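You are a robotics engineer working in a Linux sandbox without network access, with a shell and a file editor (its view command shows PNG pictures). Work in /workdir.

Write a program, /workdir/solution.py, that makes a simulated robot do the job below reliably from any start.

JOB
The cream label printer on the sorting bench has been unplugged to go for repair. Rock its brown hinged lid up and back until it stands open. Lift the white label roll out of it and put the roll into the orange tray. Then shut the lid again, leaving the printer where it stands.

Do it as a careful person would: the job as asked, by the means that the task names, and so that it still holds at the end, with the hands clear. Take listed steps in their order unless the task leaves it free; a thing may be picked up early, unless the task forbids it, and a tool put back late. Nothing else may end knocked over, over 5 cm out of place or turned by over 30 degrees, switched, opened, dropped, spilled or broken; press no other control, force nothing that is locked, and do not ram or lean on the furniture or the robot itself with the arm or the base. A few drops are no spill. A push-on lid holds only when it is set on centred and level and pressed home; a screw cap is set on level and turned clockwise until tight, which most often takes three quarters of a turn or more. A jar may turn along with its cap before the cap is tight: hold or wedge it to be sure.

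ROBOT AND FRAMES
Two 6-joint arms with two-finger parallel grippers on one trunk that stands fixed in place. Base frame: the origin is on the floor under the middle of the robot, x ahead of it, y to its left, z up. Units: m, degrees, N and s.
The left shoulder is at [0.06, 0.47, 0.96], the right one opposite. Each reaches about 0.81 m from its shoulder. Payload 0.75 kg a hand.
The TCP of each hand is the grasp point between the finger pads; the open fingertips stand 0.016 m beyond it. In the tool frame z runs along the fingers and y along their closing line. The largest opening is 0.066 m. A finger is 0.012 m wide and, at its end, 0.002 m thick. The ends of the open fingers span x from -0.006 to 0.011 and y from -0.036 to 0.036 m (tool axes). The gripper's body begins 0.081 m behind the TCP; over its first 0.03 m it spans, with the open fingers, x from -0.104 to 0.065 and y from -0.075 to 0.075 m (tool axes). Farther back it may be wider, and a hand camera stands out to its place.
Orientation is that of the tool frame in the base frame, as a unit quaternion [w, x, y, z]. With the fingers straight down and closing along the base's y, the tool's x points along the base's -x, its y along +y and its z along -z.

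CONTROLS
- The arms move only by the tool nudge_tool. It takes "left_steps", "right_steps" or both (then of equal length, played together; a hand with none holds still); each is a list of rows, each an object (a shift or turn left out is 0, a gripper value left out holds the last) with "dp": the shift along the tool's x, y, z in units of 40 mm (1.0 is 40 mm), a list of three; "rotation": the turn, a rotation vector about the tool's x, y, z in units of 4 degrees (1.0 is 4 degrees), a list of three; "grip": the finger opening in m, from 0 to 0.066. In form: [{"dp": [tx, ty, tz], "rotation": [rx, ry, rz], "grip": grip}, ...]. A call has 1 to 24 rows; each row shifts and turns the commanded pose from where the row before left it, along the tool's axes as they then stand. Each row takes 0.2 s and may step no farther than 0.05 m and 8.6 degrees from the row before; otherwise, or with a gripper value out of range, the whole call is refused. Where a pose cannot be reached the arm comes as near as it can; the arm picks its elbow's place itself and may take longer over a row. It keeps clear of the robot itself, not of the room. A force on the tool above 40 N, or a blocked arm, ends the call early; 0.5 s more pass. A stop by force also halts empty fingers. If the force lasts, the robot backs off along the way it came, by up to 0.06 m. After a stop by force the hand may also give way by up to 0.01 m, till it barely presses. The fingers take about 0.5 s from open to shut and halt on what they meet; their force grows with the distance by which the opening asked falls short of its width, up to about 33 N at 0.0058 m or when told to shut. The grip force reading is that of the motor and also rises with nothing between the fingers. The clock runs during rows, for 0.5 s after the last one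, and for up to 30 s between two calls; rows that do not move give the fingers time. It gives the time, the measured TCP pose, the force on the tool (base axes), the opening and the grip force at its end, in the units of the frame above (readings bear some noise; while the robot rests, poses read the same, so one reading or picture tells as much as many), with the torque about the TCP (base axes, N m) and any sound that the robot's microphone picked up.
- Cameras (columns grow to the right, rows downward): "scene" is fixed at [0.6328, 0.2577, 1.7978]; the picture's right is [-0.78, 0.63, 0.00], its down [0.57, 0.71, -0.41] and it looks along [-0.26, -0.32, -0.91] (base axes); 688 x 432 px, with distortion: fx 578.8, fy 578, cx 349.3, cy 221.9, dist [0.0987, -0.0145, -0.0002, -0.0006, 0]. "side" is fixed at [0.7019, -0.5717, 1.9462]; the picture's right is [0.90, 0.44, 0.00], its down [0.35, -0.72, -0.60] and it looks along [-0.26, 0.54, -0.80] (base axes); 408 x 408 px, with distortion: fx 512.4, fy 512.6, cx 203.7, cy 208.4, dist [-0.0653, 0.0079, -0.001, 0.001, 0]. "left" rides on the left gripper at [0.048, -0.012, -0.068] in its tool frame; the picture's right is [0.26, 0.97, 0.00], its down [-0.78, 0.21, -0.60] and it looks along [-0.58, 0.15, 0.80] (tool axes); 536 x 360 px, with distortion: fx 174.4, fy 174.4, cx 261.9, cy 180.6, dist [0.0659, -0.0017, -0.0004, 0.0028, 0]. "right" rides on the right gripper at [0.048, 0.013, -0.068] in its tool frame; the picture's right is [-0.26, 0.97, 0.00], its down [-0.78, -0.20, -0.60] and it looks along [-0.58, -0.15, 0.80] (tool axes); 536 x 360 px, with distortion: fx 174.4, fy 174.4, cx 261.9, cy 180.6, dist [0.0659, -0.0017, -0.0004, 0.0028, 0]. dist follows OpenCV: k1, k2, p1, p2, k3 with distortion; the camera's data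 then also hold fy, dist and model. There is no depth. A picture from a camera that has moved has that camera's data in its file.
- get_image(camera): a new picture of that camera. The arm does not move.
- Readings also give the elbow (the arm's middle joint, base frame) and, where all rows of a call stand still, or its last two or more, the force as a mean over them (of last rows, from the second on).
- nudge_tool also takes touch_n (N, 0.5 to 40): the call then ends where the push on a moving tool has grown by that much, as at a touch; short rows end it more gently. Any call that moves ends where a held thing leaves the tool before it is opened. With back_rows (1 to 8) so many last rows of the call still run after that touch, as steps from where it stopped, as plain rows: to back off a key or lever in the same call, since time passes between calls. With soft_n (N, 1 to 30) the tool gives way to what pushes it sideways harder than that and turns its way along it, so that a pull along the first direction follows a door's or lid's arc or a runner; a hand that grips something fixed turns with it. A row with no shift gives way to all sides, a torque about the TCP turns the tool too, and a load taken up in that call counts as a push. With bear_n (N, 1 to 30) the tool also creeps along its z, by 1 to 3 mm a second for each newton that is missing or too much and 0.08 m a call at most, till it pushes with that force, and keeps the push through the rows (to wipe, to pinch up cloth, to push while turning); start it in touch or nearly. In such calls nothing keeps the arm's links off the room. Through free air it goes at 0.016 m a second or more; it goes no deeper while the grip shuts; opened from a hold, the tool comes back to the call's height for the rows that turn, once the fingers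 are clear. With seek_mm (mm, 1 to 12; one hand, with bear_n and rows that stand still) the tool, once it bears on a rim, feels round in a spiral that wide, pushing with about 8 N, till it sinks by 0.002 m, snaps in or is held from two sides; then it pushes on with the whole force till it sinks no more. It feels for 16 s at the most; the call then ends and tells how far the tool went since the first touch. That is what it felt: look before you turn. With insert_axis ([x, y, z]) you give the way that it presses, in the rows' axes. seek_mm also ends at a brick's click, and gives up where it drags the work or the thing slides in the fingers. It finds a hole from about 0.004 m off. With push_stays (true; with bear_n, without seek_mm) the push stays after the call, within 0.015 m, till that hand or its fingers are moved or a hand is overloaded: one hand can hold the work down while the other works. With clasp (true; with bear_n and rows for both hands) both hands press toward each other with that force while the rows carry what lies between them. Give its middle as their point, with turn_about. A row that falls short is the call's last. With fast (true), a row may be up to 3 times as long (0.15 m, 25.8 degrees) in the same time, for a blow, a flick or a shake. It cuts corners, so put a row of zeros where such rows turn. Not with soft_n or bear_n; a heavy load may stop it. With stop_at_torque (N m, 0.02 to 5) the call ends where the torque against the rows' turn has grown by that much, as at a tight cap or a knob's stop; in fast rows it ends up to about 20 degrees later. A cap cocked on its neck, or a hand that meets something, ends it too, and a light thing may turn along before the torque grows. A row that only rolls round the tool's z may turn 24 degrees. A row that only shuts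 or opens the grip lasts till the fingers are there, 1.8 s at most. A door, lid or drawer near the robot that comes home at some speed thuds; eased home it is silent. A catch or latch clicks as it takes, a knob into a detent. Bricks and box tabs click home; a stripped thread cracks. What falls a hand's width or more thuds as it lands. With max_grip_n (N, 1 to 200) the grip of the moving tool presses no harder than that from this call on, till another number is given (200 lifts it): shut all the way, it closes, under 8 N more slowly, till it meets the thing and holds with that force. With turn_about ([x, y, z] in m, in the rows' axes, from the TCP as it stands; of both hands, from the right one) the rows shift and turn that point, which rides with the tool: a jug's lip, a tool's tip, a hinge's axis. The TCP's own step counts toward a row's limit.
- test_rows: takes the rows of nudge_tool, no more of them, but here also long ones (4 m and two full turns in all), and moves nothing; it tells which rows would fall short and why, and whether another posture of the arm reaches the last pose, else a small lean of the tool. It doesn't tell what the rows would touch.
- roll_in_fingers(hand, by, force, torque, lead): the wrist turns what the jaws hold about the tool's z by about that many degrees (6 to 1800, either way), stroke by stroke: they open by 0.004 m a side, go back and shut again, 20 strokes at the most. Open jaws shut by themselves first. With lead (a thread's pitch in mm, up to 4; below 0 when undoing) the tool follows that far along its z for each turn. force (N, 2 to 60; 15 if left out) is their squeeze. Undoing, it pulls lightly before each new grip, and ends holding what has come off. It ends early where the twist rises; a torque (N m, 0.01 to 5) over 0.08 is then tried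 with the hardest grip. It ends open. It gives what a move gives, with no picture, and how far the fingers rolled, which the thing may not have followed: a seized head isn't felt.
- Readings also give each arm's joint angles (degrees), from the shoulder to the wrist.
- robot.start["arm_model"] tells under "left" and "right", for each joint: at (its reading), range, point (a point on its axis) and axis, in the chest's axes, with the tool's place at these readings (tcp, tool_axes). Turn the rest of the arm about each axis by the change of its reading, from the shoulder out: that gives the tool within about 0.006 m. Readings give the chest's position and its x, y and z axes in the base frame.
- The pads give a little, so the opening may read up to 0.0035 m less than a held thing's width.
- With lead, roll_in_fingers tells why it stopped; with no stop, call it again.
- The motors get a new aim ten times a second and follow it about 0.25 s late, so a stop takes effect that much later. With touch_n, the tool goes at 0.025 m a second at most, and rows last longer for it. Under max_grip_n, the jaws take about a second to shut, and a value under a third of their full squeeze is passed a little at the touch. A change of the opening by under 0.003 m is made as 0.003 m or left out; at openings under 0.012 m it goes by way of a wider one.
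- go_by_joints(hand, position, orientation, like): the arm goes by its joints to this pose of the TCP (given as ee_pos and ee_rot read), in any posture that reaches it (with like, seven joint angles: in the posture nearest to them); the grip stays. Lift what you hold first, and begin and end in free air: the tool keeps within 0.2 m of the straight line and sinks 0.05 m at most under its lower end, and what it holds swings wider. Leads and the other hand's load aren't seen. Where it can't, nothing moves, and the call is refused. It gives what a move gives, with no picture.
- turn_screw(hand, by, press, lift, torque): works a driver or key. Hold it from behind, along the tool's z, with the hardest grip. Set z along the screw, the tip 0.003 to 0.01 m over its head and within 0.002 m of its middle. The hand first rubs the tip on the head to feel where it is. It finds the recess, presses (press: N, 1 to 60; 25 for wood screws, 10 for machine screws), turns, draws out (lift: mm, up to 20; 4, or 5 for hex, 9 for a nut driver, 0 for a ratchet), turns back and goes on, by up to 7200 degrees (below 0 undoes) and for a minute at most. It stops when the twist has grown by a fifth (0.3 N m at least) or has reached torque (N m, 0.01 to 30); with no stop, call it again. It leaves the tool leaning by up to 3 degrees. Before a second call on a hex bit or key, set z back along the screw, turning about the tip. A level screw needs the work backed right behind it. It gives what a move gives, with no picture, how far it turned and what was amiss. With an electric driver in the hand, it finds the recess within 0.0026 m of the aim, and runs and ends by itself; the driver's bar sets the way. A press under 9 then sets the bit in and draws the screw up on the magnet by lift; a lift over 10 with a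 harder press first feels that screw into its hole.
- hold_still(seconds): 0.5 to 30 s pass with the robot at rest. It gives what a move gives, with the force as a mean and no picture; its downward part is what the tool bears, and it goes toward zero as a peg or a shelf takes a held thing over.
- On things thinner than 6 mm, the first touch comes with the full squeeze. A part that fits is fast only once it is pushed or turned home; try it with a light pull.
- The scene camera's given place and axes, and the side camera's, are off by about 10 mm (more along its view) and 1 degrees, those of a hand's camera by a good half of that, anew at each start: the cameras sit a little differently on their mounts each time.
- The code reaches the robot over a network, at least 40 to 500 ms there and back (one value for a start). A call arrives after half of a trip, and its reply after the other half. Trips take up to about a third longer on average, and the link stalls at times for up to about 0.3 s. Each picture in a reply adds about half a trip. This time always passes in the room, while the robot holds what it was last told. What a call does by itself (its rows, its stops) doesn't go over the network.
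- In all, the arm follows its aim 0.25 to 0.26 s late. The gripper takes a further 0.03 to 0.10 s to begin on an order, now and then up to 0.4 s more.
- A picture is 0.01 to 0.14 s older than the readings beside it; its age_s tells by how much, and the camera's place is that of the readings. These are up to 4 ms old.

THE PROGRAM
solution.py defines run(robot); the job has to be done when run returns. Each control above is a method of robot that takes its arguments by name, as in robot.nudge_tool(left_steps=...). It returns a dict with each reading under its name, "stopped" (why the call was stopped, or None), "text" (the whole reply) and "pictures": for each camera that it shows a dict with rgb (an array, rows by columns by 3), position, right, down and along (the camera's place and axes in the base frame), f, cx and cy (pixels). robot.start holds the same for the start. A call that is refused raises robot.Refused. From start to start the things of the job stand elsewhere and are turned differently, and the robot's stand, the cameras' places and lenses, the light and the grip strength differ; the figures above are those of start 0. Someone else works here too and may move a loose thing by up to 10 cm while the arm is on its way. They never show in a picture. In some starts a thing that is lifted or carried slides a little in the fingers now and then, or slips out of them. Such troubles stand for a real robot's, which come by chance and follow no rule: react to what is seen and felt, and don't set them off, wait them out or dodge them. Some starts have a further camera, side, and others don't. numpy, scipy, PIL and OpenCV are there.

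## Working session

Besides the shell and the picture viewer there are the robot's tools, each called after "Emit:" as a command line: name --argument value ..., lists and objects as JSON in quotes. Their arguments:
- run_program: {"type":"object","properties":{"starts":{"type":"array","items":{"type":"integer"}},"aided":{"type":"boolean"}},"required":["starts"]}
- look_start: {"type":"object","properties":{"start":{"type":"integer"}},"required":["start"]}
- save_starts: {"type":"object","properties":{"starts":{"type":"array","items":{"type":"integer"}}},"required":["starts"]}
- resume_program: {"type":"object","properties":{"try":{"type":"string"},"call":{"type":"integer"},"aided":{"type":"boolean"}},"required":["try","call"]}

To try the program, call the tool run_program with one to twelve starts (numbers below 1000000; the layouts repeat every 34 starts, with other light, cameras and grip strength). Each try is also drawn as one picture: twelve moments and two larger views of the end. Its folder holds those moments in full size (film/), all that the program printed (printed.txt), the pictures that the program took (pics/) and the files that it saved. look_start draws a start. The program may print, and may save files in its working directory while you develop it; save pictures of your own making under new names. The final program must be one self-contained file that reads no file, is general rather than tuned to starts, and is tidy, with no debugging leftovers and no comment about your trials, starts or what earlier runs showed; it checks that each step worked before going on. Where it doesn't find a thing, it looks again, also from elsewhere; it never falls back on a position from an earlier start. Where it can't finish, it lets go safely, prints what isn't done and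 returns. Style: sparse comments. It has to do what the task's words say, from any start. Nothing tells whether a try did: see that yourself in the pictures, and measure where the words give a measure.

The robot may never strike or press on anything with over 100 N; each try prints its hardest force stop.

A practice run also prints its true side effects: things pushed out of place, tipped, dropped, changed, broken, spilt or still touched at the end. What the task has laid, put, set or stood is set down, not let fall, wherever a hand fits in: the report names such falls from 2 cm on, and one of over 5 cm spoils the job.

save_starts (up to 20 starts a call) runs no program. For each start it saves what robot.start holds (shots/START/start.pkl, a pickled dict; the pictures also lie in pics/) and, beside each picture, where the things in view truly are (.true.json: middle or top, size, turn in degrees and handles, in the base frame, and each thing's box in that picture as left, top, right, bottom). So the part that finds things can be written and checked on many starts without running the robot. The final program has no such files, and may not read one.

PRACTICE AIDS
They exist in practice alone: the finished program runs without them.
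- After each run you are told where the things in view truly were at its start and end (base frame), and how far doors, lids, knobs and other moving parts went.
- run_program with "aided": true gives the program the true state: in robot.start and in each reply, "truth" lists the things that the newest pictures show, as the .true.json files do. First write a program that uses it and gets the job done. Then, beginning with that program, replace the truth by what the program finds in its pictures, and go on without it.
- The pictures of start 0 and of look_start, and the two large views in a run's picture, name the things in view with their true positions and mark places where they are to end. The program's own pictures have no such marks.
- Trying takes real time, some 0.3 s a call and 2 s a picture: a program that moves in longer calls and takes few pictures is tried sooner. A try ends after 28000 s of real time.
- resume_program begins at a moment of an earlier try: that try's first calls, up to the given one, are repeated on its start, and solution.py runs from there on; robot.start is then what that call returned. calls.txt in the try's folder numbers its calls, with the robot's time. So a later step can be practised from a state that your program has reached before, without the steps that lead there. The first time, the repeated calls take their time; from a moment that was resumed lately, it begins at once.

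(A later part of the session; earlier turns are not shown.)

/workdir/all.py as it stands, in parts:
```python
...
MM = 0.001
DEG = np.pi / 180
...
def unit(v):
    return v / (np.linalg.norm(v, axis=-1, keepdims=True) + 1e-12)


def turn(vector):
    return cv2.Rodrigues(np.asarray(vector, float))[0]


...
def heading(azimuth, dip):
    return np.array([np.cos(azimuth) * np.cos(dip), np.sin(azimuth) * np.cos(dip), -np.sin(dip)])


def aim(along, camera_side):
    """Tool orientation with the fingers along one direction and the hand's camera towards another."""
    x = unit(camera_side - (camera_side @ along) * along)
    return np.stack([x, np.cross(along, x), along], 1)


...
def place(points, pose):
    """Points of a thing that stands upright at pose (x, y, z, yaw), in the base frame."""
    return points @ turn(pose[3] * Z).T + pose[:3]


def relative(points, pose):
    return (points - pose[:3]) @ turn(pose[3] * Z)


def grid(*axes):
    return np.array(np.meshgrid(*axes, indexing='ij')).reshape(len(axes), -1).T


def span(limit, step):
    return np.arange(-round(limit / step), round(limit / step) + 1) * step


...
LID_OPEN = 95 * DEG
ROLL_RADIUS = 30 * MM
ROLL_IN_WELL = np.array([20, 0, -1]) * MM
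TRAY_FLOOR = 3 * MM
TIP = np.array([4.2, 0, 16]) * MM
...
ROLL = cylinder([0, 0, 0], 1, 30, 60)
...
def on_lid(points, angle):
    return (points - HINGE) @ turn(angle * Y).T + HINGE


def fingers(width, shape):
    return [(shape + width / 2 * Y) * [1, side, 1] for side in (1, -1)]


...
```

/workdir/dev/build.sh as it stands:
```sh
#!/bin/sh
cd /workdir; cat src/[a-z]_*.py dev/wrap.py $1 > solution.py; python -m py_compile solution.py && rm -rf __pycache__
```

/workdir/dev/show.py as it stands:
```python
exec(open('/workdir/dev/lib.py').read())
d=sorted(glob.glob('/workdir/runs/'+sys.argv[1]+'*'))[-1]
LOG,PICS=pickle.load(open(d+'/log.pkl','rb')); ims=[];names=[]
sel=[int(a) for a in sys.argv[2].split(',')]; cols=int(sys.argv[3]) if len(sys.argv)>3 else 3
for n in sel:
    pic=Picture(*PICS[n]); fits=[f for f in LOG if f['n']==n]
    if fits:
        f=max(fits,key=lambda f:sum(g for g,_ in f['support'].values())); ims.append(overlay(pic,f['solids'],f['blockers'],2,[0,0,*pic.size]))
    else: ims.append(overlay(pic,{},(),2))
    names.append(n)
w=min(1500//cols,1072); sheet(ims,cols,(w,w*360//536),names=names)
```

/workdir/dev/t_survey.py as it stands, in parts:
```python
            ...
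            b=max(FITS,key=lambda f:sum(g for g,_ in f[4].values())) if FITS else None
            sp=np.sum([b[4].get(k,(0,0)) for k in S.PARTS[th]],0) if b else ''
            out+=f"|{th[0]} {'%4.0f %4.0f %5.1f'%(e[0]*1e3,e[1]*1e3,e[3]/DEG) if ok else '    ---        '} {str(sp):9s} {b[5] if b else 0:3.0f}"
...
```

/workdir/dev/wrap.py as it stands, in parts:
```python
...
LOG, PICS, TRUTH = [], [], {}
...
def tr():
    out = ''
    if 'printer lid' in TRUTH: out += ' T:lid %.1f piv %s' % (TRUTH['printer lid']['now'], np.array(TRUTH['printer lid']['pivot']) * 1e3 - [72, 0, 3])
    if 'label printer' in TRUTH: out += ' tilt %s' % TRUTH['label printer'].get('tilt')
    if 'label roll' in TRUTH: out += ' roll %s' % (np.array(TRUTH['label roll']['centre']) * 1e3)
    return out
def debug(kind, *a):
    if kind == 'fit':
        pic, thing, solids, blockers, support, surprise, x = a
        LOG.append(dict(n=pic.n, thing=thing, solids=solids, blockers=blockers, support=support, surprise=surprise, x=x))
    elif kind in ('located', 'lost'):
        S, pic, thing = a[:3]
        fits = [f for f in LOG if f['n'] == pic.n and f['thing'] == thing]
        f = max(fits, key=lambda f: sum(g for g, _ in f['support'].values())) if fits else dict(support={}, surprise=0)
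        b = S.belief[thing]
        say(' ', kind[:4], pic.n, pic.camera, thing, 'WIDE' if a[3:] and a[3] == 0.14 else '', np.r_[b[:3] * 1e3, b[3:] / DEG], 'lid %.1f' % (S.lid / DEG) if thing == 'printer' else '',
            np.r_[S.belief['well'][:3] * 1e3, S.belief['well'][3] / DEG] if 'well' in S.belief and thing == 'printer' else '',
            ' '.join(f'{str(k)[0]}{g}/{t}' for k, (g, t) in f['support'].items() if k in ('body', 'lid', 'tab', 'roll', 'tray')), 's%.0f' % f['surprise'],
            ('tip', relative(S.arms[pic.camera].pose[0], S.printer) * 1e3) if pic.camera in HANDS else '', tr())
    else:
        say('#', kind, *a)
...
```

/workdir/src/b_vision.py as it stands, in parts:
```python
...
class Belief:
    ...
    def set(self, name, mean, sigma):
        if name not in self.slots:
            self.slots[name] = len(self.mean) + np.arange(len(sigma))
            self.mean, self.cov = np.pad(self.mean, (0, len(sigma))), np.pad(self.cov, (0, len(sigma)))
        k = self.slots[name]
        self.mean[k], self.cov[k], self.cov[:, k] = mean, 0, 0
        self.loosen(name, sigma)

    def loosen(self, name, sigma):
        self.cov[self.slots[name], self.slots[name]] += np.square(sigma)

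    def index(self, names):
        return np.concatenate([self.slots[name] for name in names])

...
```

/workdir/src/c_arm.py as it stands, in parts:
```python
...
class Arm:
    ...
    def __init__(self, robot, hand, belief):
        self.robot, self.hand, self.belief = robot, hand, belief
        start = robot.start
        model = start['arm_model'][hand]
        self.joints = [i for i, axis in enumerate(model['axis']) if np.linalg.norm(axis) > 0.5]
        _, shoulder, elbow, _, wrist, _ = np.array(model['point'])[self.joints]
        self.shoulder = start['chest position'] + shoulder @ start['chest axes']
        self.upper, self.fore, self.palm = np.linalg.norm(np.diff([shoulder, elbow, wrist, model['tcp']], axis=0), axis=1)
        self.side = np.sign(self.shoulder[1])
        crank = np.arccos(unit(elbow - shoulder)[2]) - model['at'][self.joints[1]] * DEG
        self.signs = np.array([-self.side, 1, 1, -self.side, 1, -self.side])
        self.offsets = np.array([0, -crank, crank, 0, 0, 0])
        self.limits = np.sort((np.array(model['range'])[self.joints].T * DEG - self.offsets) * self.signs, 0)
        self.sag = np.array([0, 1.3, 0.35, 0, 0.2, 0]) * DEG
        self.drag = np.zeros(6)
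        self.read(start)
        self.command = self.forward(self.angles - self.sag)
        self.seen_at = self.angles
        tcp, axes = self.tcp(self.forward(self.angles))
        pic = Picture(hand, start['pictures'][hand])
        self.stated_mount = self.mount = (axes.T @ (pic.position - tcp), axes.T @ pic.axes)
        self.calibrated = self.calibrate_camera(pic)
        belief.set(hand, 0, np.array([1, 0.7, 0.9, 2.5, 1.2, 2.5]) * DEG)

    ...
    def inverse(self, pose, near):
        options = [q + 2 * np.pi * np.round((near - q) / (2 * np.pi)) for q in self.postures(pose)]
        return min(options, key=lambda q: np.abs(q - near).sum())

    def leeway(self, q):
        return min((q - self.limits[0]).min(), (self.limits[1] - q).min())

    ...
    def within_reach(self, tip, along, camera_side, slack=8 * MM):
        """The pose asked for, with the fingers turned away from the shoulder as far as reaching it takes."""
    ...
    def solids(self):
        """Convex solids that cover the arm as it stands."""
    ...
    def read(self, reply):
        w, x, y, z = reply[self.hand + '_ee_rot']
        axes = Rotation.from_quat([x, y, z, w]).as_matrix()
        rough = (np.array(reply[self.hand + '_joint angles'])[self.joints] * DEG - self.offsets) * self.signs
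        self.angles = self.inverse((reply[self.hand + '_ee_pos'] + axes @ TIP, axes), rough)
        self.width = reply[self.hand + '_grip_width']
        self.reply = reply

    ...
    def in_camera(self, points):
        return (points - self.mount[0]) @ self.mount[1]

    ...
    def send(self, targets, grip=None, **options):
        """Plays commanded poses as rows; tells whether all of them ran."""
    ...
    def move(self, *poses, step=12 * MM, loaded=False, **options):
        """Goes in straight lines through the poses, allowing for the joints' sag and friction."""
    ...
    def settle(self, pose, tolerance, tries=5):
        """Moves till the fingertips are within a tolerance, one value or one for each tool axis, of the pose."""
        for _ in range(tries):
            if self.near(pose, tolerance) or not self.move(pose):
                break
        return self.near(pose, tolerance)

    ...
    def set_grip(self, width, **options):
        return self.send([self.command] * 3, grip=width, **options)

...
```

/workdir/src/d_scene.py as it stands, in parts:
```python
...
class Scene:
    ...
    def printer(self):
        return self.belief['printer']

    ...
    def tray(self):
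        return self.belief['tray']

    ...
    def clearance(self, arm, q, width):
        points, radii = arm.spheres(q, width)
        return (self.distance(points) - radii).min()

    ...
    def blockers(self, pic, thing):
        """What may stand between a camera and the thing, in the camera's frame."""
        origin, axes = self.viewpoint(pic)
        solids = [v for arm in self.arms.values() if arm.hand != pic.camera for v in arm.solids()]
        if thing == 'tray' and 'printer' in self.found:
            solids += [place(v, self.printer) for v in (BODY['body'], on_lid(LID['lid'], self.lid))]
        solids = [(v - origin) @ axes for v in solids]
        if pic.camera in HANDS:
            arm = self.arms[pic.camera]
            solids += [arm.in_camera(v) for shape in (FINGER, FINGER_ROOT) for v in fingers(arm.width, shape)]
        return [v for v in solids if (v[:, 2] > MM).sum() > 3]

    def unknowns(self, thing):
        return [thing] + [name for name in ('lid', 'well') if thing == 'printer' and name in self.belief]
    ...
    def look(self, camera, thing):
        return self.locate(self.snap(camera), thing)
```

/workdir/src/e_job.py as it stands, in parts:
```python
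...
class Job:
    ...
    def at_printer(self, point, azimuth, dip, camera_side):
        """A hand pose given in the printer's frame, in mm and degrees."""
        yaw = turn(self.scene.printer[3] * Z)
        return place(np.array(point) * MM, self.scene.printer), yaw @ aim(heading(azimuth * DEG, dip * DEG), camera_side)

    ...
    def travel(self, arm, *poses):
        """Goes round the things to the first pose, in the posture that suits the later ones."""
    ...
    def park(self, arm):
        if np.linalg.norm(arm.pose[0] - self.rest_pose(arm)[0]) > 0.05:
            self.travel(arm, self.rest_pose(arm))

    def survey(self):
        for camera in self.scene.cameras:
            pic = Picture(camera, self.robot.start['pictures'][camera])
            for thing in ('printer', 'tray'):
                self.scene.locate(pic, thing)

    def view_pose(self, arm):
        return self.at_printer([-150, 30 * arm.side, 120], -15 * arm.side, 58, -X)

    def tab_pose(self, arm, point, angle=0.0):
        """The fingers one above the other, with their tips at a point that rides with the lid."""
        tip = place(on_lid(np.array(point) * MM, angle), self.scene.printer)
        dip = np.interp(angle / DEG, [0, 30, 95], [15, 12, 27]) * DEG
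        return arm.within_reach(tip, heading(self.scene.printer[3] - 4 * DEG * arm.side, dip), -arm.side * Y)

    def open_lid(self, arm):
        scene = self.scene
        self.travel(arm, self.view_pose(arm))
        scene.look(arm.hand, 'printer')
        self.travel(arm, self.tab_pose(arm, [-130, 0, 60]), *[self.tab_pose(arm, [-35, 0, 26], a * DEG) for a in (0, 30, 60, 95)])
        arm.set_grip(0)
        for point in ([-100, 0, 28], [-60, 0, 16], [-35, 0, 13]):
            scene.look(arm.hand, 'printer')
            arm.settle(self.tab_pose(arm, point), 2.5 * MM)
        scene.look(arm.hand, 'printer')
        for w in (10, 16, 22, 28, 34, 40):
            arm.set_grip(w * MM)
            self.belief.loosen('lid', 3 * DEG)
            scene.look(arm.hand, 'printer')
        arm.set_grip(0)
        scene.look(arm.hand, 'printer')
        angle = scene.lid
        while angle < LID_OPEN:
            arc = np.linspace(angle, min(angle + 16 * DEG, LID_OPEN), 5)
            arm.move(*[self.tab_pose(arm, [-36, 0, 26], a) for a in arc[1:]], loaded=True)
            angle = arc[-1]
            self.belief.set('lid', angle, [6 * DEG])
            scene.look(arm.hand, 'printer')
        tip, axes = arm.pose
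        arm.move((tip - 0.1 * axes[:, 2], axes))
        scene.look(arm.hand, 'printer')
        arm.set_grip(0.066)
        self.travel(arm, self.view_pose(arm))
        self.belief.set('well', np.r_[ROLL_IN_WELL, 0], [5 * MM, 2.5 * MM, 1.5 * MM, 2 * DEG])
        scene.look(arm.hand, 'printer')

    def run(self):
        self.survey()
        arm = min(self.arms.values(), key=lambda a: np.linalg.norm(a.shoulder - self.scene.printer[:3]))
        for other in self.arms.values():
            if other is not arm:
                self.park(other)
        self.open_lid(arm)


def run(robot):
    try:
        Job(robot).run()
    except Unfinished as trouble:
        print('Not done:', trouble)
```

View /workdir/pics/a.jpg

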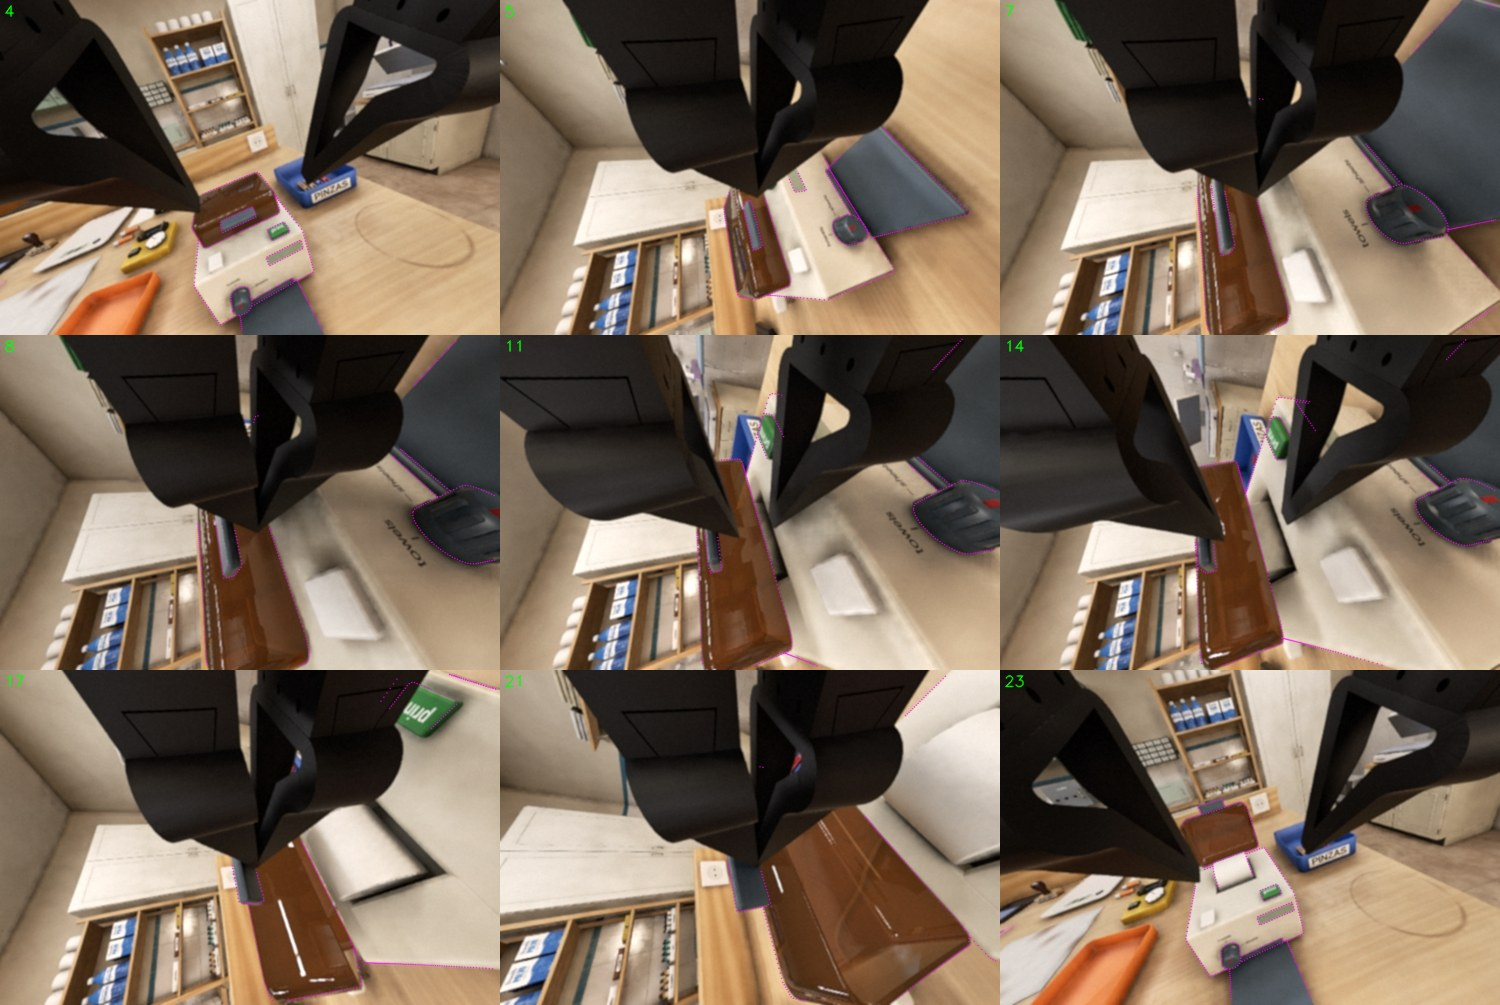

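```bash
cd /workdir && sed -i 's/S.PARTS\[th\]/("body","lid","tray")/' dev/t_survey.py && python - <<'EOF'
s=open('src/e_job.py').read()
a=s.index("    def open_lid"); b=s.index("def run(robot)")
s=s[:a]+'''    def open_lid(self, arm):
        scene = self.scene
        self.travel(arm, self.view_pose(arm))
        scene.look(arm.hand, 'printer')
        self.travel(arm, self.tab_pose(arm, [-130, 0, 60]), *[self.tab_pose(arm, [-35, 0, 26], a * DEG) for a in (0, 30, 60, 95)])
        arm.set_grip(0)
        for point in ([-100, 0, 28], [-60, 0, 15], [-38, 0, 12]):
            scene.look(arm.hand, 'printer')
            arm.settle(self.tab_pose(arm, point), 2.5 * MM)
        scene.look(arm.hand, 'printer')
        arm.send([arm.command] * 8, grip=np.linspace(5, 40, 8) * MM)
        self.belief.set('lid', 11 * DEG, [6 * DEG])
        scene.look(arm.hand, 'printer')
        arm.set_grip(0)
        angle = scene.lid
        while angle < LID_OPEN:
            arc = np.linspace(angle, min(angle + 30 * DEG, LID_OPEN), 8)
            arm.move(*[self.tab_pose(arm, [-38, 0, 26], a) for a in arc[1:]], loaded=True)
            angle = arc[-1]
            self.belief.set('lid', angle, [6 * DEG])
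            scene.look(arm.hand, 'printer')
        tip, axes = arm.pose
        arm.move((tip + [-0.008, 0, 0.012], axes), (tip - 0.1 * axes[:, 2], axes))
        self.belief.loosen('lid', 2 * DEG)
        arm.set_grip(0.066)

    def roll_pose(self, arm, back=0.0):
        """Open fingers at the two ends of the roll in the printer, or so far back from there."""
        well = self.belief['well']
        tip, axes = self.at_printer((well[:3] / MM) + [-3, 0, 12], well[3] / DEG, 37, -Z)
        return tip - back * axes[:, 2], axes

    def take_roll(self, arm):
        scene = self.scene
        self.travel(arm, self.view_pose(arm))
        self.belief.set('well', np.r_[ROLL_IN_WELL, 0], [5 * MM, 2.5 * MM, 1.5 * MM, 2 * DEG])
        scene.look(arm.hand, 'printer')
        for back, tolerance in ((0.09, 4), (0.045, 2), (0.025, 1.2), (0, 1.5)):
            arm.settle(self.roll_pose(arm, back), np.array([3, tolerance, 3]) * MM)
            scene.look(arm.hand, 'printer')
        arm.set_grip(0)
        scene.look(arm.hand, 'printer')
        tip, axes = arm.pose
        centre = place(self.belief['well'][:3], scene.printer)
        arm.load = (centre - tip) @ axes * [1, 0, 1]
        self.belief.slots.pop('well')
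        yaw = scene.printer[3]
        arm.move(*[self.holding(arm, centre + turn(yaw * Z) @ shift * MM, yaw, dip * DEG)
                   for shift, dip in (([-2, 0, 25], 33), ([-8, 0, 50], 28), ([-30, 0, 60], 28))], step=8 * MM)
        scene.look(arm.hand, 'printer')

    @staticmethod
    def holding(arm, centre, azimuth, dip):
        """The hand's pose that has the held roll's middle at a point."""
        axes = aim(heading(azimuth, dip), -Z)
        return centre - axes @ arm.load, axes

    def best_placing(self, arm):
        """Where in the tray and with what azimuth and dip to set the roll down; None if the arm can't."""
        scene, options = self.scene, []
        outward = scene.tray[:2] - arm.shoulder[:2]
        for azimuth, dip in grid(np.arctan2(outward[1], outward[0]) + span(60 * DEG, 10 * DEG), np.array([25, 32, 40, 50, 60]) * DEG):
            rim = place(ROLL, np.array([0, 0, 0, azimuth - scene.tray[3]]))
            room = np.array([79, 59]) * MM - np.abs(rim[:, :2]).max(0)
            for spot in grid([-1, -0.5, 0, 0.5, 1], [-1, 0, 1]) * (room - 10 * MM):
                centre = place(np.r_[spot, TRAY_FLOOR + ROLL_RADIUS], scene.tray)
                pose = self.holding(arm, centre, azimuth, dip)
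                slack = arm.slack(pose)
                if slack < 4 * MM:
                    continue
                q = arm.inverse(pose, arm.posture)
                gap = min(scene.clearance(arm, q, 0.066), (room - np.abs(spot)).min())
                if gap > 4 * MM and arm.leeway(q) > 5 * DEG:
                    merit = min(gap, 20 * MM) + 0.4 * min(slack, 30 * MM) - 2 * MM * np.abs(q - arm.posture).sum()
                    options.append((merit, centre, azimuth, dip))
        debug('placing', len(options), max(options, key=lambda o: o[0]) if options else None)
        return max(options, key=lambda o: o[0])[1:] if options else None

    def over(self, arm, centre, azimuth, dip, height):
        """Holding the roll above a spot, with the dip lessened as far as reaching it takes."""
        for less in np.linspace(0, 1, 21):
            pose = self.holding(arm, centre + height * Z, azimuth, dip * (1 - less))
            if arm.slack(pose) > 3 * MM:
                break
        return pose

    def put_roll(self, arm):
        scene = self.scene
        for camera in scene.cameras:
            scene.look(camera, 'tray')
        spot = self.best_placing(arm)
        for height in (0.11, 0.05):
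            arm.move(self.over(arm, *spot, height))
            scene.look(arm.hand, 'tray')
            spot = self.best_placing(arm)
        arm.settle(self.over(arm, *spot, 0.035), 4 * MM)
        arm.move(self.over(arm, *spot, 0.012), step=5 * MM)
        scene.look(arm.hand, 'tray')
        arm.move(self.over(arm, *spot, -0.006), step=4 * MM, loaded=True)
        scene.look(arm.hand, 'tray')
        arm.set_grip(0.066)
        tip, axes = arm.pose
        arm.load = None
        scene.look(arm.hand, 'tray')
        away = unit(Z - axes[:, 2])
        arm.move((tip + 0.04 * away, axes), step=6 * MM)
        scene.look(arm.hand, 'tray')
        arm.move((tip + 0.04 * away + [0, 0, 0.12] + 0.1 * (arm.shoulder - tip), axes))
        scene.look(arm.hand, 'tray')

    def hook_pose(self, arm, angle, above, aside=48):
        """Shut fingers that reach from the side over the lid's top, so many mm off the plane of its rim."""
        tip = place(on_lid(np.array([-15, aside * arm.side, above]) * MM, angle), self.scene.printer)
        yaw, share = self.scene.printer[3], np.clip(angle / LID_OPEN, 0, 1)
        along = heading(yaw - arm.side * (65 + 15 * share) * DEG, (40 - 35 * share) * DEG)
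        return arm.within_reach(tip, along, -turn(yaw * Z) @ turn(angle * Y) @ Z)

    def shut_lid(self, arm):
        scene = self.scene
        arm.set_grip(0)
        angle = scene.lid
        self.travel(arm, self.hook_pose(arm, angle, 70, 130), *[self.hook_pose(arm, a * DEG, 50) for a in (95, 60, 30, 0)])
        scene.look(arm.hand, 'printer')
        arm.settle(self.hook_pose(arm, angle, 70, 90), 4 * MM)
        scene.look(arm.hand, 'printer')
        arm.settle(self.hook_pose(arm, angle, 70), 4 * MM)
        while angle > 0:
            arc = np.linspace(angle, max(angle - 25 * DEG, 0), 7)
            arm.move(*[self.hook_pose(arm, a, 47) for a in arc[1:]], loaded=True)
            angle = arc[-1]
            self.belief.set('lid', angle + 3 * DEG, [6 * DEG])
            scene.look(arm.hand, 'printer')
        for depth in (40, 33, 26, 19, 12):
            arm.move(self.hook_pose(arm, 0, depth), step=4 * MM, loaded=True)
            self.belief.loosen('lid', 3 * DEG)
            scene.look(arm.hand, 'printer')
        arm.move(self.hook_pose(arm, 0, 70), self.hook_pose(arm, 0, 130, 100))
        self.belief.loosen('lid', 3 * DEG)
        scene.look(arm.hand, 'printer')

    def run(self):
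        self.survey()
        arm = min(self.arms.values(), key=lambda a: np.linalg.norm(a.shoulder - self.scene.printer[:3]))
        for other in self.arms.values():
            if other is not arm:
                self.park(other)
        self.open_lid(arm)
        self.take_roll(arm)
        self.put_roll(arm)
        self.shut_lid(arm)
        self.park(arm)


'''+s[b:]
open('src/e_job.py','w').write(s)
s=open('src/c_arm.py').read()
s=s.replace("        self.drag = np.zeros(6)\n","        self.drag = np.zeros(6)\n        self.load = None\n")
open('src/c_arm.py','w').write(s)
s=open('src/d_scene.py').read()
s=s.replace("""for v in fingers(arm.width, shape)]
        return""","""for v in fingers(arm.width, shape)]
            if arm.load is not None:
                solids.append(arm.in_camera(1.1 * ROLL + arm.load + TIP))
        return""")
open('src/d_scene.py','w').write(s)
s=open('src/b_vision.py').read()
open('src/b_vision.py','w').write(s)
s=open('dev/wrap.py').read()
s=s.replace("('tip', relative(S.arms[pic.camera].pose[0], S.printer) * 1e3)","relative(S.arms[pic.camera].pose[0], b) * 1e3")
s=s.replace("' T:lid %.1f piv %s'","' T:%.1f %s'").replace("if 'label printer' in TRUTH:","if TRUTH.get('label printer', {}).get('tilt'):")
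open('dev/wrap.py','w').write(s)
EOF
dev/build.sh
```

```text
(no output)
```

Emit:
run_program --starts '[0]' --aided true

```text
start 0: the program ran to its end; ended at 161 s after 94 calls; force stops 1, the hardest at 40 N; side effects: none; picture: runs/009_start0/film.png
truly, at the start (base frame, m): printer lid middle [0.562, -0.08, 0.981], turned to -0.0 degrees (shut 0.0, open 95.0); lost property tray middle [0.529, 0.181, 0.875], turned 169.0 degrees; print button middle [0.484, -0.125, 0.954], slid to -0.0 (shut 0.0, open 0.004); printer switch middle [0.483, -0.035, 0.954], turned to -0.0 degrees (shut 0.0, open 18.0); label dial middle [0.462, -0.047, 0.901], turned to 0.0 degrees (shut 0.0, open 180.0); label printer middle [0.508, -0.08, 0.905], turned -90.0 degrees
truly, at the end (base frame, m): printer lid middle [0.562, -0.08, 0.981], turned to -0.0 degrees (shut 0.0, open 95.0); label roll middle [0.495, 0.171, 0.894], turned -36.0 degrees; lost property tray middle [0.529, 0.181, 0.875], turned 169.0 degrees
truly, parts that move: printer lid turns from 0 (shut) to 95 (open) degrees: -0 at the start, -0 to 95 on the way, -0 at the end; print button slides from 0 (shut) to 4 (open) mm: -0 at the start, -0 to -0 on the way, -0 at the end; printer switch turns from 0 (shut) to 18 (open) degrees: -0 at the start, -0 to -0 on the way, -0 at the end; label dial turns from 0 (shut) to 180 (open) degrees: 0 at the start, 0 to 0 on the way, 0 at the end; peg jaw turns from 0 (shut) to 14 (open) degrees: -0 at the start, -0 to -0 on the way, -0 at the end; peg jaw turns from 0 (shut) to 14 (open) degrees: -0 at the start, -0 to -0 on the way, -0 at the end; peg jaw turns from 0 (shut) to 14 (open) degrees: -0 at the start, -0 to -0 on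 the way, -0 at the end; peg jaw turns from 0 (shut) to 14 (open) degrees: -0 at the start, -0 to -0 on the way, -0 at the end
```

```bash
cd /workdir && tail -n +14 runs/009_start0/say.txt | sed 's/  */ /g' | cut -c1-200
```

```text
 loca 7 right printer [549. -83.8 951.1 -0.1] lid -0.0 b29/35 l94/99 t40/52 s0 [-57.7 -2.2 12.9] T:-0.0 [545. -80. 951.]
11 nudge r 2 t20.9 [ 499.7 -102.8 960.5] F [-10.2 -11.7 2.7] w0.0 g26 
 loca 8 right printer [548.9 -83.7 951. -0.1] lid -0.0 l91/97 t37/41 s1 [-35.9 -0.7 12.8] T:-0.0 [545. -80. 951.]
13 nudge r 8 t25.7 [499.7 -97.3 974.1] F [-12. -8.1 11.4] w38.2 g0 
 loca 9 right printer [549.3 -83.3 951.2 -0.2] lid 12.5 b61/85 l130/135 t10/25 s2 [-37.6 5. 27.5] T:12.1 [545. -80. 951.] roll [570. -80. 950.]
15 nudge r 3 t28.1 [502.3 -99.9 964.3] F [-0.9 -0.9 4.4] w0.0 g24 
16 nudge r 10 t30.9 [ 544.8 -99. 1041.6] F [-11.9 -12.5 -0.4] w0.0 g25 
 loca 10 right printer [549.3 -83.5 951. -0.2] lid 41.6 b107/124 l90/111 t24/30 s1 [ 9.7 1.1 91.7] T:42.8 [545. -80. 951.] roll [570. -80. 950.]
18 nudge r 7 t34.2 [ 598.2 -96.2 1065.4] F [-17.1 -14.5 -3.8] w0.0 g25 
 loca 11 right printer [549.6 -82.9 951.3 -0.2] lid 73.5 b51/53 l103/126 t26/38 s1 [ 63.3 -1.1 115.6] T:73.2 [545. -80. 951.] roll [570. -80. 950.]
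20 nudge r 7 t37.2 [ 640.8 -92.9 1058.8] F [-22.3 -19.3 -5.9] w0.0 g25 
 loca 12 right printer [548.7 -83.8 951. -0.2] lid 94.7 b24/30 l126/149 t34/36 s1 [105.5 1.3 106.8] T:95.0 [545. -80. 951.] roll [570. -80. 950.]
22 nudge r 10 t40.8 [ 554.2 -95.6 1102. ] F [17. 17.3 3.7] w0.0 g24 
23 nudge r 3 t43.4 [ 553.8 -95.7 1101.7] F [-0.3 -1.5 -0.5] w65.9 g0 
24 go_by r 0 t47.3 [ 390.7 -115.5 1086.5] F [11.2 15.1 4.3] w65.9 g0 
 loca 13 right printer [548.7 -83.7 950.5 -0.2] lid 94.9 [24.3 -0.3 -0.5 -0.1] b88/98 l43/43 t13/24 r31/31 s1 [-147.8 -31. 123.6] T:95.0 [545. -80. 951.] roll [570. -80. 950.]
26 nudge r 15 t52.0 [ 484. -85.7 1020.6] F [-11.6 -13.3 -2.3] w65.9 g0 
 loca 14 right printer [548.8 -83.8 950.4 -0.1] lid 95.2 [25.3 -0.1 -0.9 -0.1] b136/142 l79/79 t16/17 r51/51 s0 [-51.8 3.5 64.6] T:95.0 [545. -80. 951.] roll [570. -80. 950.]
28 nudge r 4 t54.5 [523.5 -91.6 995.4] F [-12.6 -15.4 -1.7] w65.9 g0 
29 nudge r 1 t55.5 [525.7 -90.4 995.6] F [ -9.1 -11.6 0.2] w65.9 g0 
 loca 15 right printer [548.7 -84. 950.4 -0. ] lid 95.4 [25.5 -0.1 -1. 0. ] b191/203 l81/82 t14/19 r64/67 s0 [-11.1 -0.2 39.4] T:95.0 [545. -80. 951.] roll [570. -80. 950.]
31 nudge r 2 t57.7 [540.3 -90.2 981.6] F [-14.1 -14.4 -1.3] w65.9 g0 
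 loca 16 right printer [548.5 -84. 950.4 -0.1] lid 95.4 [25.7 -0.1 -1.1 -0. ] b208/215 l69/69 t8/18 r63/72 s1 [ 3.6 0.2 24.8] T:95.0 [545. -80. 951.] roll [570. -80. 950.]
33 nudge r 3 t60.1 [560.5 -91.4 967.5] F [-15.1 -14.3 -1.6] w65.9 g0 
 loca 17 right printer [548.4 -84.3 950.4 -0.1] lid 95.4 [26. -0.2 -1.1 -0.1] b84/84 l78/81 t17/17 r83/86 s1 [23.7 -0.1 10.1] T:95.0 [545. -80. 951.] roll [570. -80. 950.]
35 nudge r 3 t62.8 [561.5 -90.3 967.4] F [-16.6 -17.2 0.4] w59.3 g33 
 loca 18 right printer [548.2 -84.4 950.5 -0. ] lid 95.4 [26.2 -0.3 -1.1 -0.2] b91/91 l66/76 t17/17 r58/64 s0 [24.3 0.4 10.1] T:95.0 [545. -80. 951.] roll [570. -80. 950.]
37 nudge r 14 t67.4 [ 530.3 -90.1 1017.1] F [14.8 17. -3. ] w59.3 g33 
 loca 19 right printer [548.2 -84.4 950.5 -0. ] lid 95.4 b127/128 t15/17 s0 [-6.1 2. 63.1] T:95.0 [545. -80. 951.] roll [ 541. -78. 1002.]
 loca 20 scene tray [533.5 176.9 859.8 -11.2] t91/97 s0 T:95.0 [545. -80. 951.] roll [ 541. -78. 1002.]
 loca 21 side tray [533.5 176.9 859.8 -11.2] t64/66 s0 T:95.0 [545. -80. 951.] roll [ 541. -78. 1002.]
# placing 9 (np.float64(0.01003787211140569), array([0.5, 0.2, 0.9]), np.float64(0.9391523368316081), np.float64(0.4363323129985824))
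41 nudge r 24 t74.7 [ 507.4 82.5 1021.5] F [-12.9 -20.6 -2.2] w59.3 g33 
42 nudge r 10 t77.5 [ 496.8 156.9 1021.1] F [-18.1 -24.2 -4.9] w59.3 g33 
 loca 22 right tray [533.4 177. 859.8 -11. ] t78/92 s0 [-30.7 -11.7 150.6] T:95.0 [545. -80. 951.] roll [499. 176. 999.]
# placing 9 (np.float64(0.016469841415928995), array([0.5, 0.2, 0.9]), np.float64(0.9393113579018276), np.float64(0.4363323129985824))
44 nudge r 5 t79.7 [498.9 156.8 987.7] F [-17.8 -26.1 -4.1] w59.3 g33 stopped in row 4 (right hand): the force on the tool passed its limit at 40 N (the readings are from after the stop); the commande
 loca 23 right tray [533.4 177. 859.7 -10.8] t92/94 s0 [-29.9 -11.2 118. ] T:95.0 [545. -80. 951.] roll [500. 177. 966.]
# placing 9 (np.float64(0.017043670480873317), array([0.5, 0.2, 0.9]), np.float64(0.9393340203825387), np.float64(0.4363323129985824))
46 nudge r 4 t82.0 [498.2 155.5 937.1] F [17.4 25. -1.6] w59.3 g33 
47 nudge r 2 t83.2 [499. 154.9 939.8] F [-3.9 -6.1 -7.8] w59.3 g33 
48 nudge r 2 t84.3 [501. 155.4 943.7] F [17.9 27.9 -4.3] w59.3 g33 
49 nudge r 1 t85.8 [500.7 153.8 938.1] F [13. 17.9 -0.2] w59.3 g33 
50 nudge r 2 t87.0 [499.6 153.5 937.9] F [-11.2 -16.3 -3.9] w59.3 g33 
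51 nudge r 3 t88.4 [500. 156.2 917.4] F [1. 3.1 5. ] w59.3 g33 
 loca 24 right tray [533.2 176.8 859.7 -10.6] t127/179 s0 [-29.8 -10.4 45.8] T:95.0 [545. -80. 951.] roll [499. 178. 894.]
53 nudge r 3 t90.4 [501.3 156.7 916.6] F [16.6 25.8 1.2] w59.3 g33 
 loca 25 right tray [533.2 176.9 859.7 -10.7] t130/186 s0 [-29. -9.3 45.3] T:95.0 [545. -80. 951.] roll [500. 179. 894.]
55 nudge r 3 t93.3 [501.3 156.4 916.6] F [2. 2.3 0.2] w66.0 g0 
 loca 26 right tray [533.3 176.9 859.7 -10.7] t125/252 s0 [-29. -9.5 45.4] T:95.0 [545. -80. 951.] roll [493. 169. 894.]
57 nudge r 7 t96.3 [487.7 139.9 936.8] F [18.3 26.7 -5. ] w66.0 g0 
 lost 27 right tray [533.3 176.9 859.7 -10.7] t84/212 s0 [-39.7 -28.2 65.7] T:95.0 [545. -80. 951.] roll [495. 171. 894.]
59 nudge r 14 t100.8 [ 442.5 76.2 1067. ] F [14.5 17.9 0.2] w66.0 g0 
 loca 28 right tray [533.3 176.9 859.7 -10.7] t64/64 s0 [-70.1 -99.8 196.2] T:95.0 [545. -80. 951.] roll [495. 171. 894.]
61 nudge r 3 t103.1 [ 441.5 75.5 1065.6] F [ 8.3 11.4 -1.7] w0.0 g25 
62 go_by r 0 t106.0 [ 603.3 -279.8 1169.6] F [ 6. 1.7 -4.9] w0.0 g26 
63 go_by r 0 t107.6 [ 697.6 -242.5 1067.1] F [-30.7 -2. -2. ] w0.0 g26 
 loca 29 right printer [548.1 -84.6 950.3 -0.2] lid 95.4 b29/30 l76/85 t16/17 s0 [ 148.9 -132.6 99.9] T:95.0 [545. -80. 951.] roll [495. 171. 894.]
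65 nudge r 5 t110.3 [ 696.7 -201.1 1070. ] F [-30.7 -4.6 -1.8] w0.0 g26 
66 nudge r 3 t111.8 [ 695.8 -198.8 1060. ] F [7.8 0.4 3.8] w0.0 g26 
67 nudge r 2 t113.0 [ 695. -198.7 1062.8] F [-8.6 -0.2 1.4] w0.0 g26 
68 nudge r 2 t114.3 [ 697.2 -200.5 1064.1] F [-19.7 -2.3 1.2] w0.0 g26 
69 nudge r 2 t115.5 [ 697.2 -200.9 1047.7] F [15.9 2.8 2.1] w0.0 g26 
 loca 30 right printer [548. -84.7 950.2 -0.2] lid 95.4 b22/23 l103/138 t8/23 s0 [146.8 -90.3 80.3] T:95.0 [545. -80. 951.] roll [495. 171. 894.]
71 nudge r 5 t118.3 [ 698.3 -159.5 1059.1] F [-1.4 -2.1 3.8] w0.0 g26 
72 nudge r 2 t119.5 [ 697.7 -157.9 1055.1] F [8.6 2.1 5. ] w0.0 g26 
73 nudge r 1 t120.5 [ 696.4 -156.8 1052.5] F [-18.9 -4.4 0.9] w0.0 g26 
74 nudge r 15 t124.3 [ 636.9 -155.5 1066.2] F [29. 5.5 -0.6] w0.0 g26 
 loca 31 right printer [547.9 -84.7 950.1 -0.2] lid 65.5 b26/49 l150/182 t29/51 s2 [ 83. -48.4 97.7] T:65.6 [545. -80. 951.] roll [495. 171. 894.]
76 nudge r 12 t128.5 [ 594.1 -150.9 1065.2] F [22. 6.1 -0.3] w0.0 g26 
 loca 32 right printer [547.9 -84.7 950.2 -0.2] lid 43.8 b62/70 l132/164 t30/48 s1 [ 43.5 -48.1 94.2] T:43.5 [545. -80. 951.] roll [495. 171. 894.]
78 nudge r 12 t132.7 [ 554.9 -145.3 1047.4] F [19.5 5.8 0.2] w0.0 g26 
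 loca 33 right printer [548. -84.8 950.2 -0.1] lid 20.8 b69/71 l131/161 t43/43 s1 [ 6.7 -46.2 76. ] T:20.7 [545. -80. 951.] roll [495. 171. 894.]
80 nudge r 12 t136.9 [ 531.6 -144. 1022.2] F [17.6 6.6 1.4] w0.0 g26 
 loca 34 right printer [548.1 -84.8 950.2 -0.1] lid 2.1 b108/112 l100/115 t29/39 s1 [-15.4 -48.7 51.2] T:2.3 [545. -80. 951.] roll [495. 171. 894.]
82 nudge r 4 t139.5 [ 532.5 -142.1 1020.8] F [1.7 1.6 8.6] w0.0 g25 
 loca 35 right printer [548. -84.9 950.2 -0. ] lid 1.4 b110/113 l109/118 t30/39 s0 [-14.8 -46. 50.2] T:1.6 [545. -80. 951.] roll [495. 171. 894.]
84 nudge r 6 t142.5 [ 534.1 -141.9 1017.9] F [-4.4 -1.1 8.6] w0.0 g26 heard: click
 loca 36 right printer [548.1 -84.8 950.2 -0. ] lid -0.3 b108/115 l112/120 t28/40 s0 [-13.4 -45.7 47.5] T:-0.0 [545. -80. 951.] roll [495. 171. 894.]
86 nudge r 7 t145.7 [ 535.8 -142.2 1017.9] F [ 4.9 3.9 15.6] w0.0 g26 
 loca 37 right printer [548.2 -84.7 950.2 -0. ] lid -0.2 b105/115 l115/122 t28/40 s0 [-12. -45.7 47.6] T:-0.0 [545. -80. 951.] roll [495. 171. 894.]
88 nudge r 9 t149.2 [ 536.9 -142.1 1017.8] F [ 5.7 2.4 16.8] w0.0 g26 
 loca 38 right printer [548.2 -84.7 950.2 0. ] lid -0.3 b108/117 l118/126 t28/40 s0 [-10.6 -45.3 47.5] T:-0.0 [545. -80. 951.] roll [495. 171. 894.]
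90 nudge r 12 t153.4 [ 537.7 -140.1 1017.3] F [ 7.8 3.2 21.4] w0.0 g25 
 loca 39 right printer [548.3 -84.7 950.2 0. ] lid -0.3 b105/120 l118/130 t29/41 s0 [-10.1 -43.2 47.5] T:-0.0 [545. -80. 951.] roll [495. 171. 894.]
92 nudge r 11 t157.6 [ 528.5 -194. 1102.9] F [ 0.5 2.2 -7.7] w0.0 g26 
 loca 40 right printer [548.2 -84.8 950.1 0. ] lid -0.4 b54/55 l98/103 t30/39 s0 [-16.9 -99.9 132.7] T:-0.0 [545. -80. 951.] roll [495. 171. 894.]
94 go_by r 0 t160.7 [ 298.5 -459.8 1192.3] F [12.2 1.5 10.5] w0.0 g26 
cpu 20.769183451
```

View /workdir/runs/009_start0/film.png

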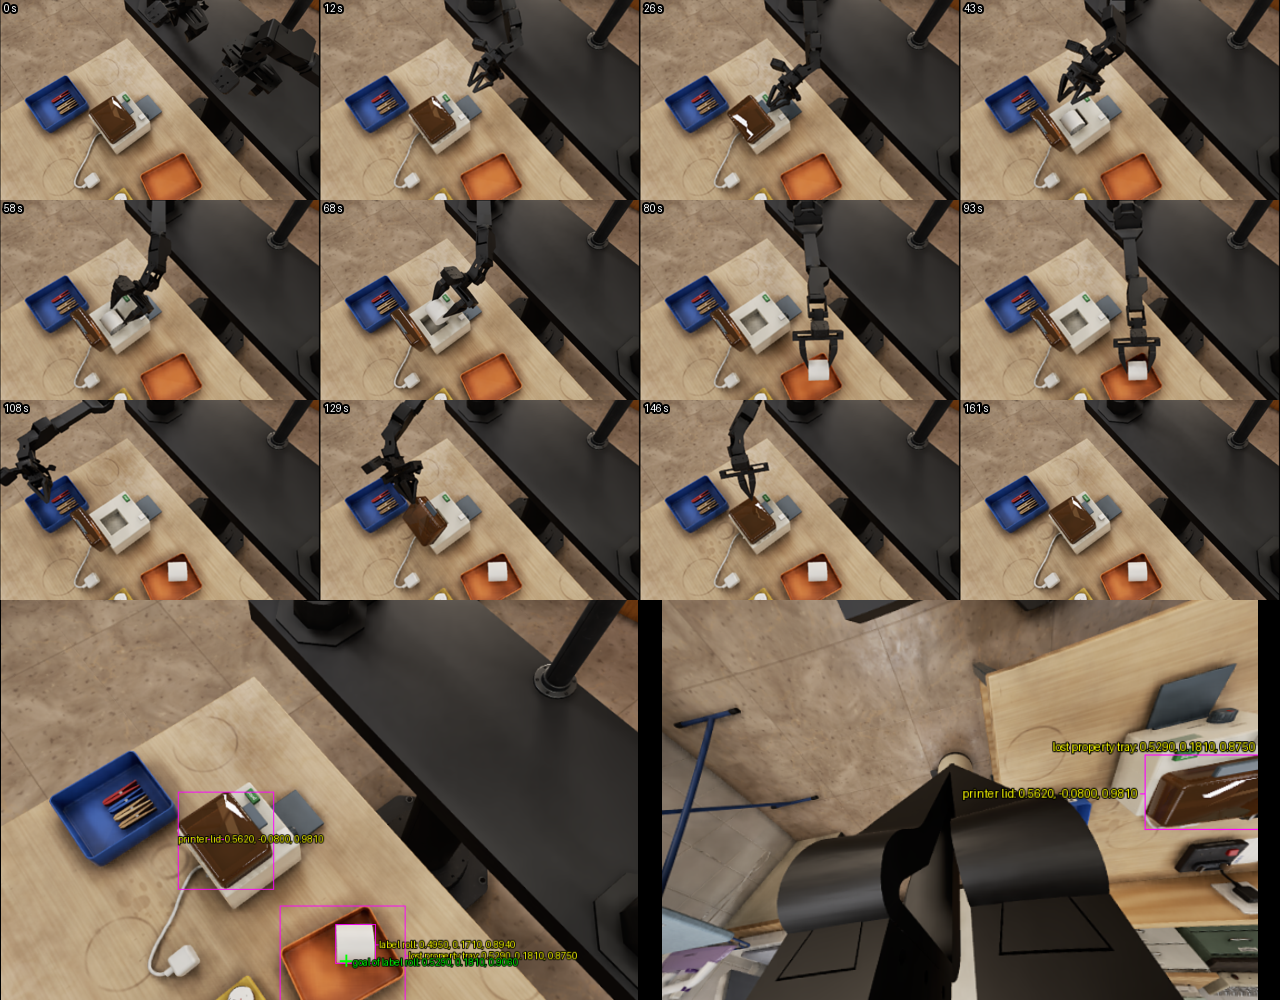

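```bash
cd /workdir && python dev/show.py 009 15,17,19,22,24,27,29,31,34 3; grep -n "stopped in row" -A3 runs/009_start0/calls.txt | head; grep "^44 " runs/009_start0/say.txt; head -c 600 runs/009_start0/calls.txt
```

```text
44 nudge r 5 t79.7 [498.9 156.8 987.7] F [-17.8 -26.1  -4.1] w59.3 g33 stopped in row 4 (right hand): the force on the tool passed its limit at 40 N (the readings are from after the stop); the commanded pose is now the measured one
1 5.6 s go_by_joints
2 7.7 s go_by_joints
3 8.0 s get_image
4 12.0 s go_by_joints
5 13.8 s nudge_tool
6 14.1 s get_image
7 16.4 s nudge_tool
8 16.7 s get_image
9 18.9 s nudge_tool
10 19.2 s get_image
11 20.9 s nudge_tool
12 21.2 s get_image
13 25.7 s nudge_tool
14 26.0 s get_image
15 28.1 s nudge_tool
16 30.9 s nudge_tool
17 31.2 s get_image
18 34.2 s nudge_tool
19 34.5 s get_image
20 37.2 s nudge_tool
21 37.5 s get_image
22 40.8 s nudge_tool
23 43.4 s nudge_tool
24 47.3 s go_by_joints
25 47.6 s get_image
26 52.0 s nudge_tool
27 52.3 s get_image
28 54.5 s nudge_tool
29 55.5 s nudge_tool
30 55.
```

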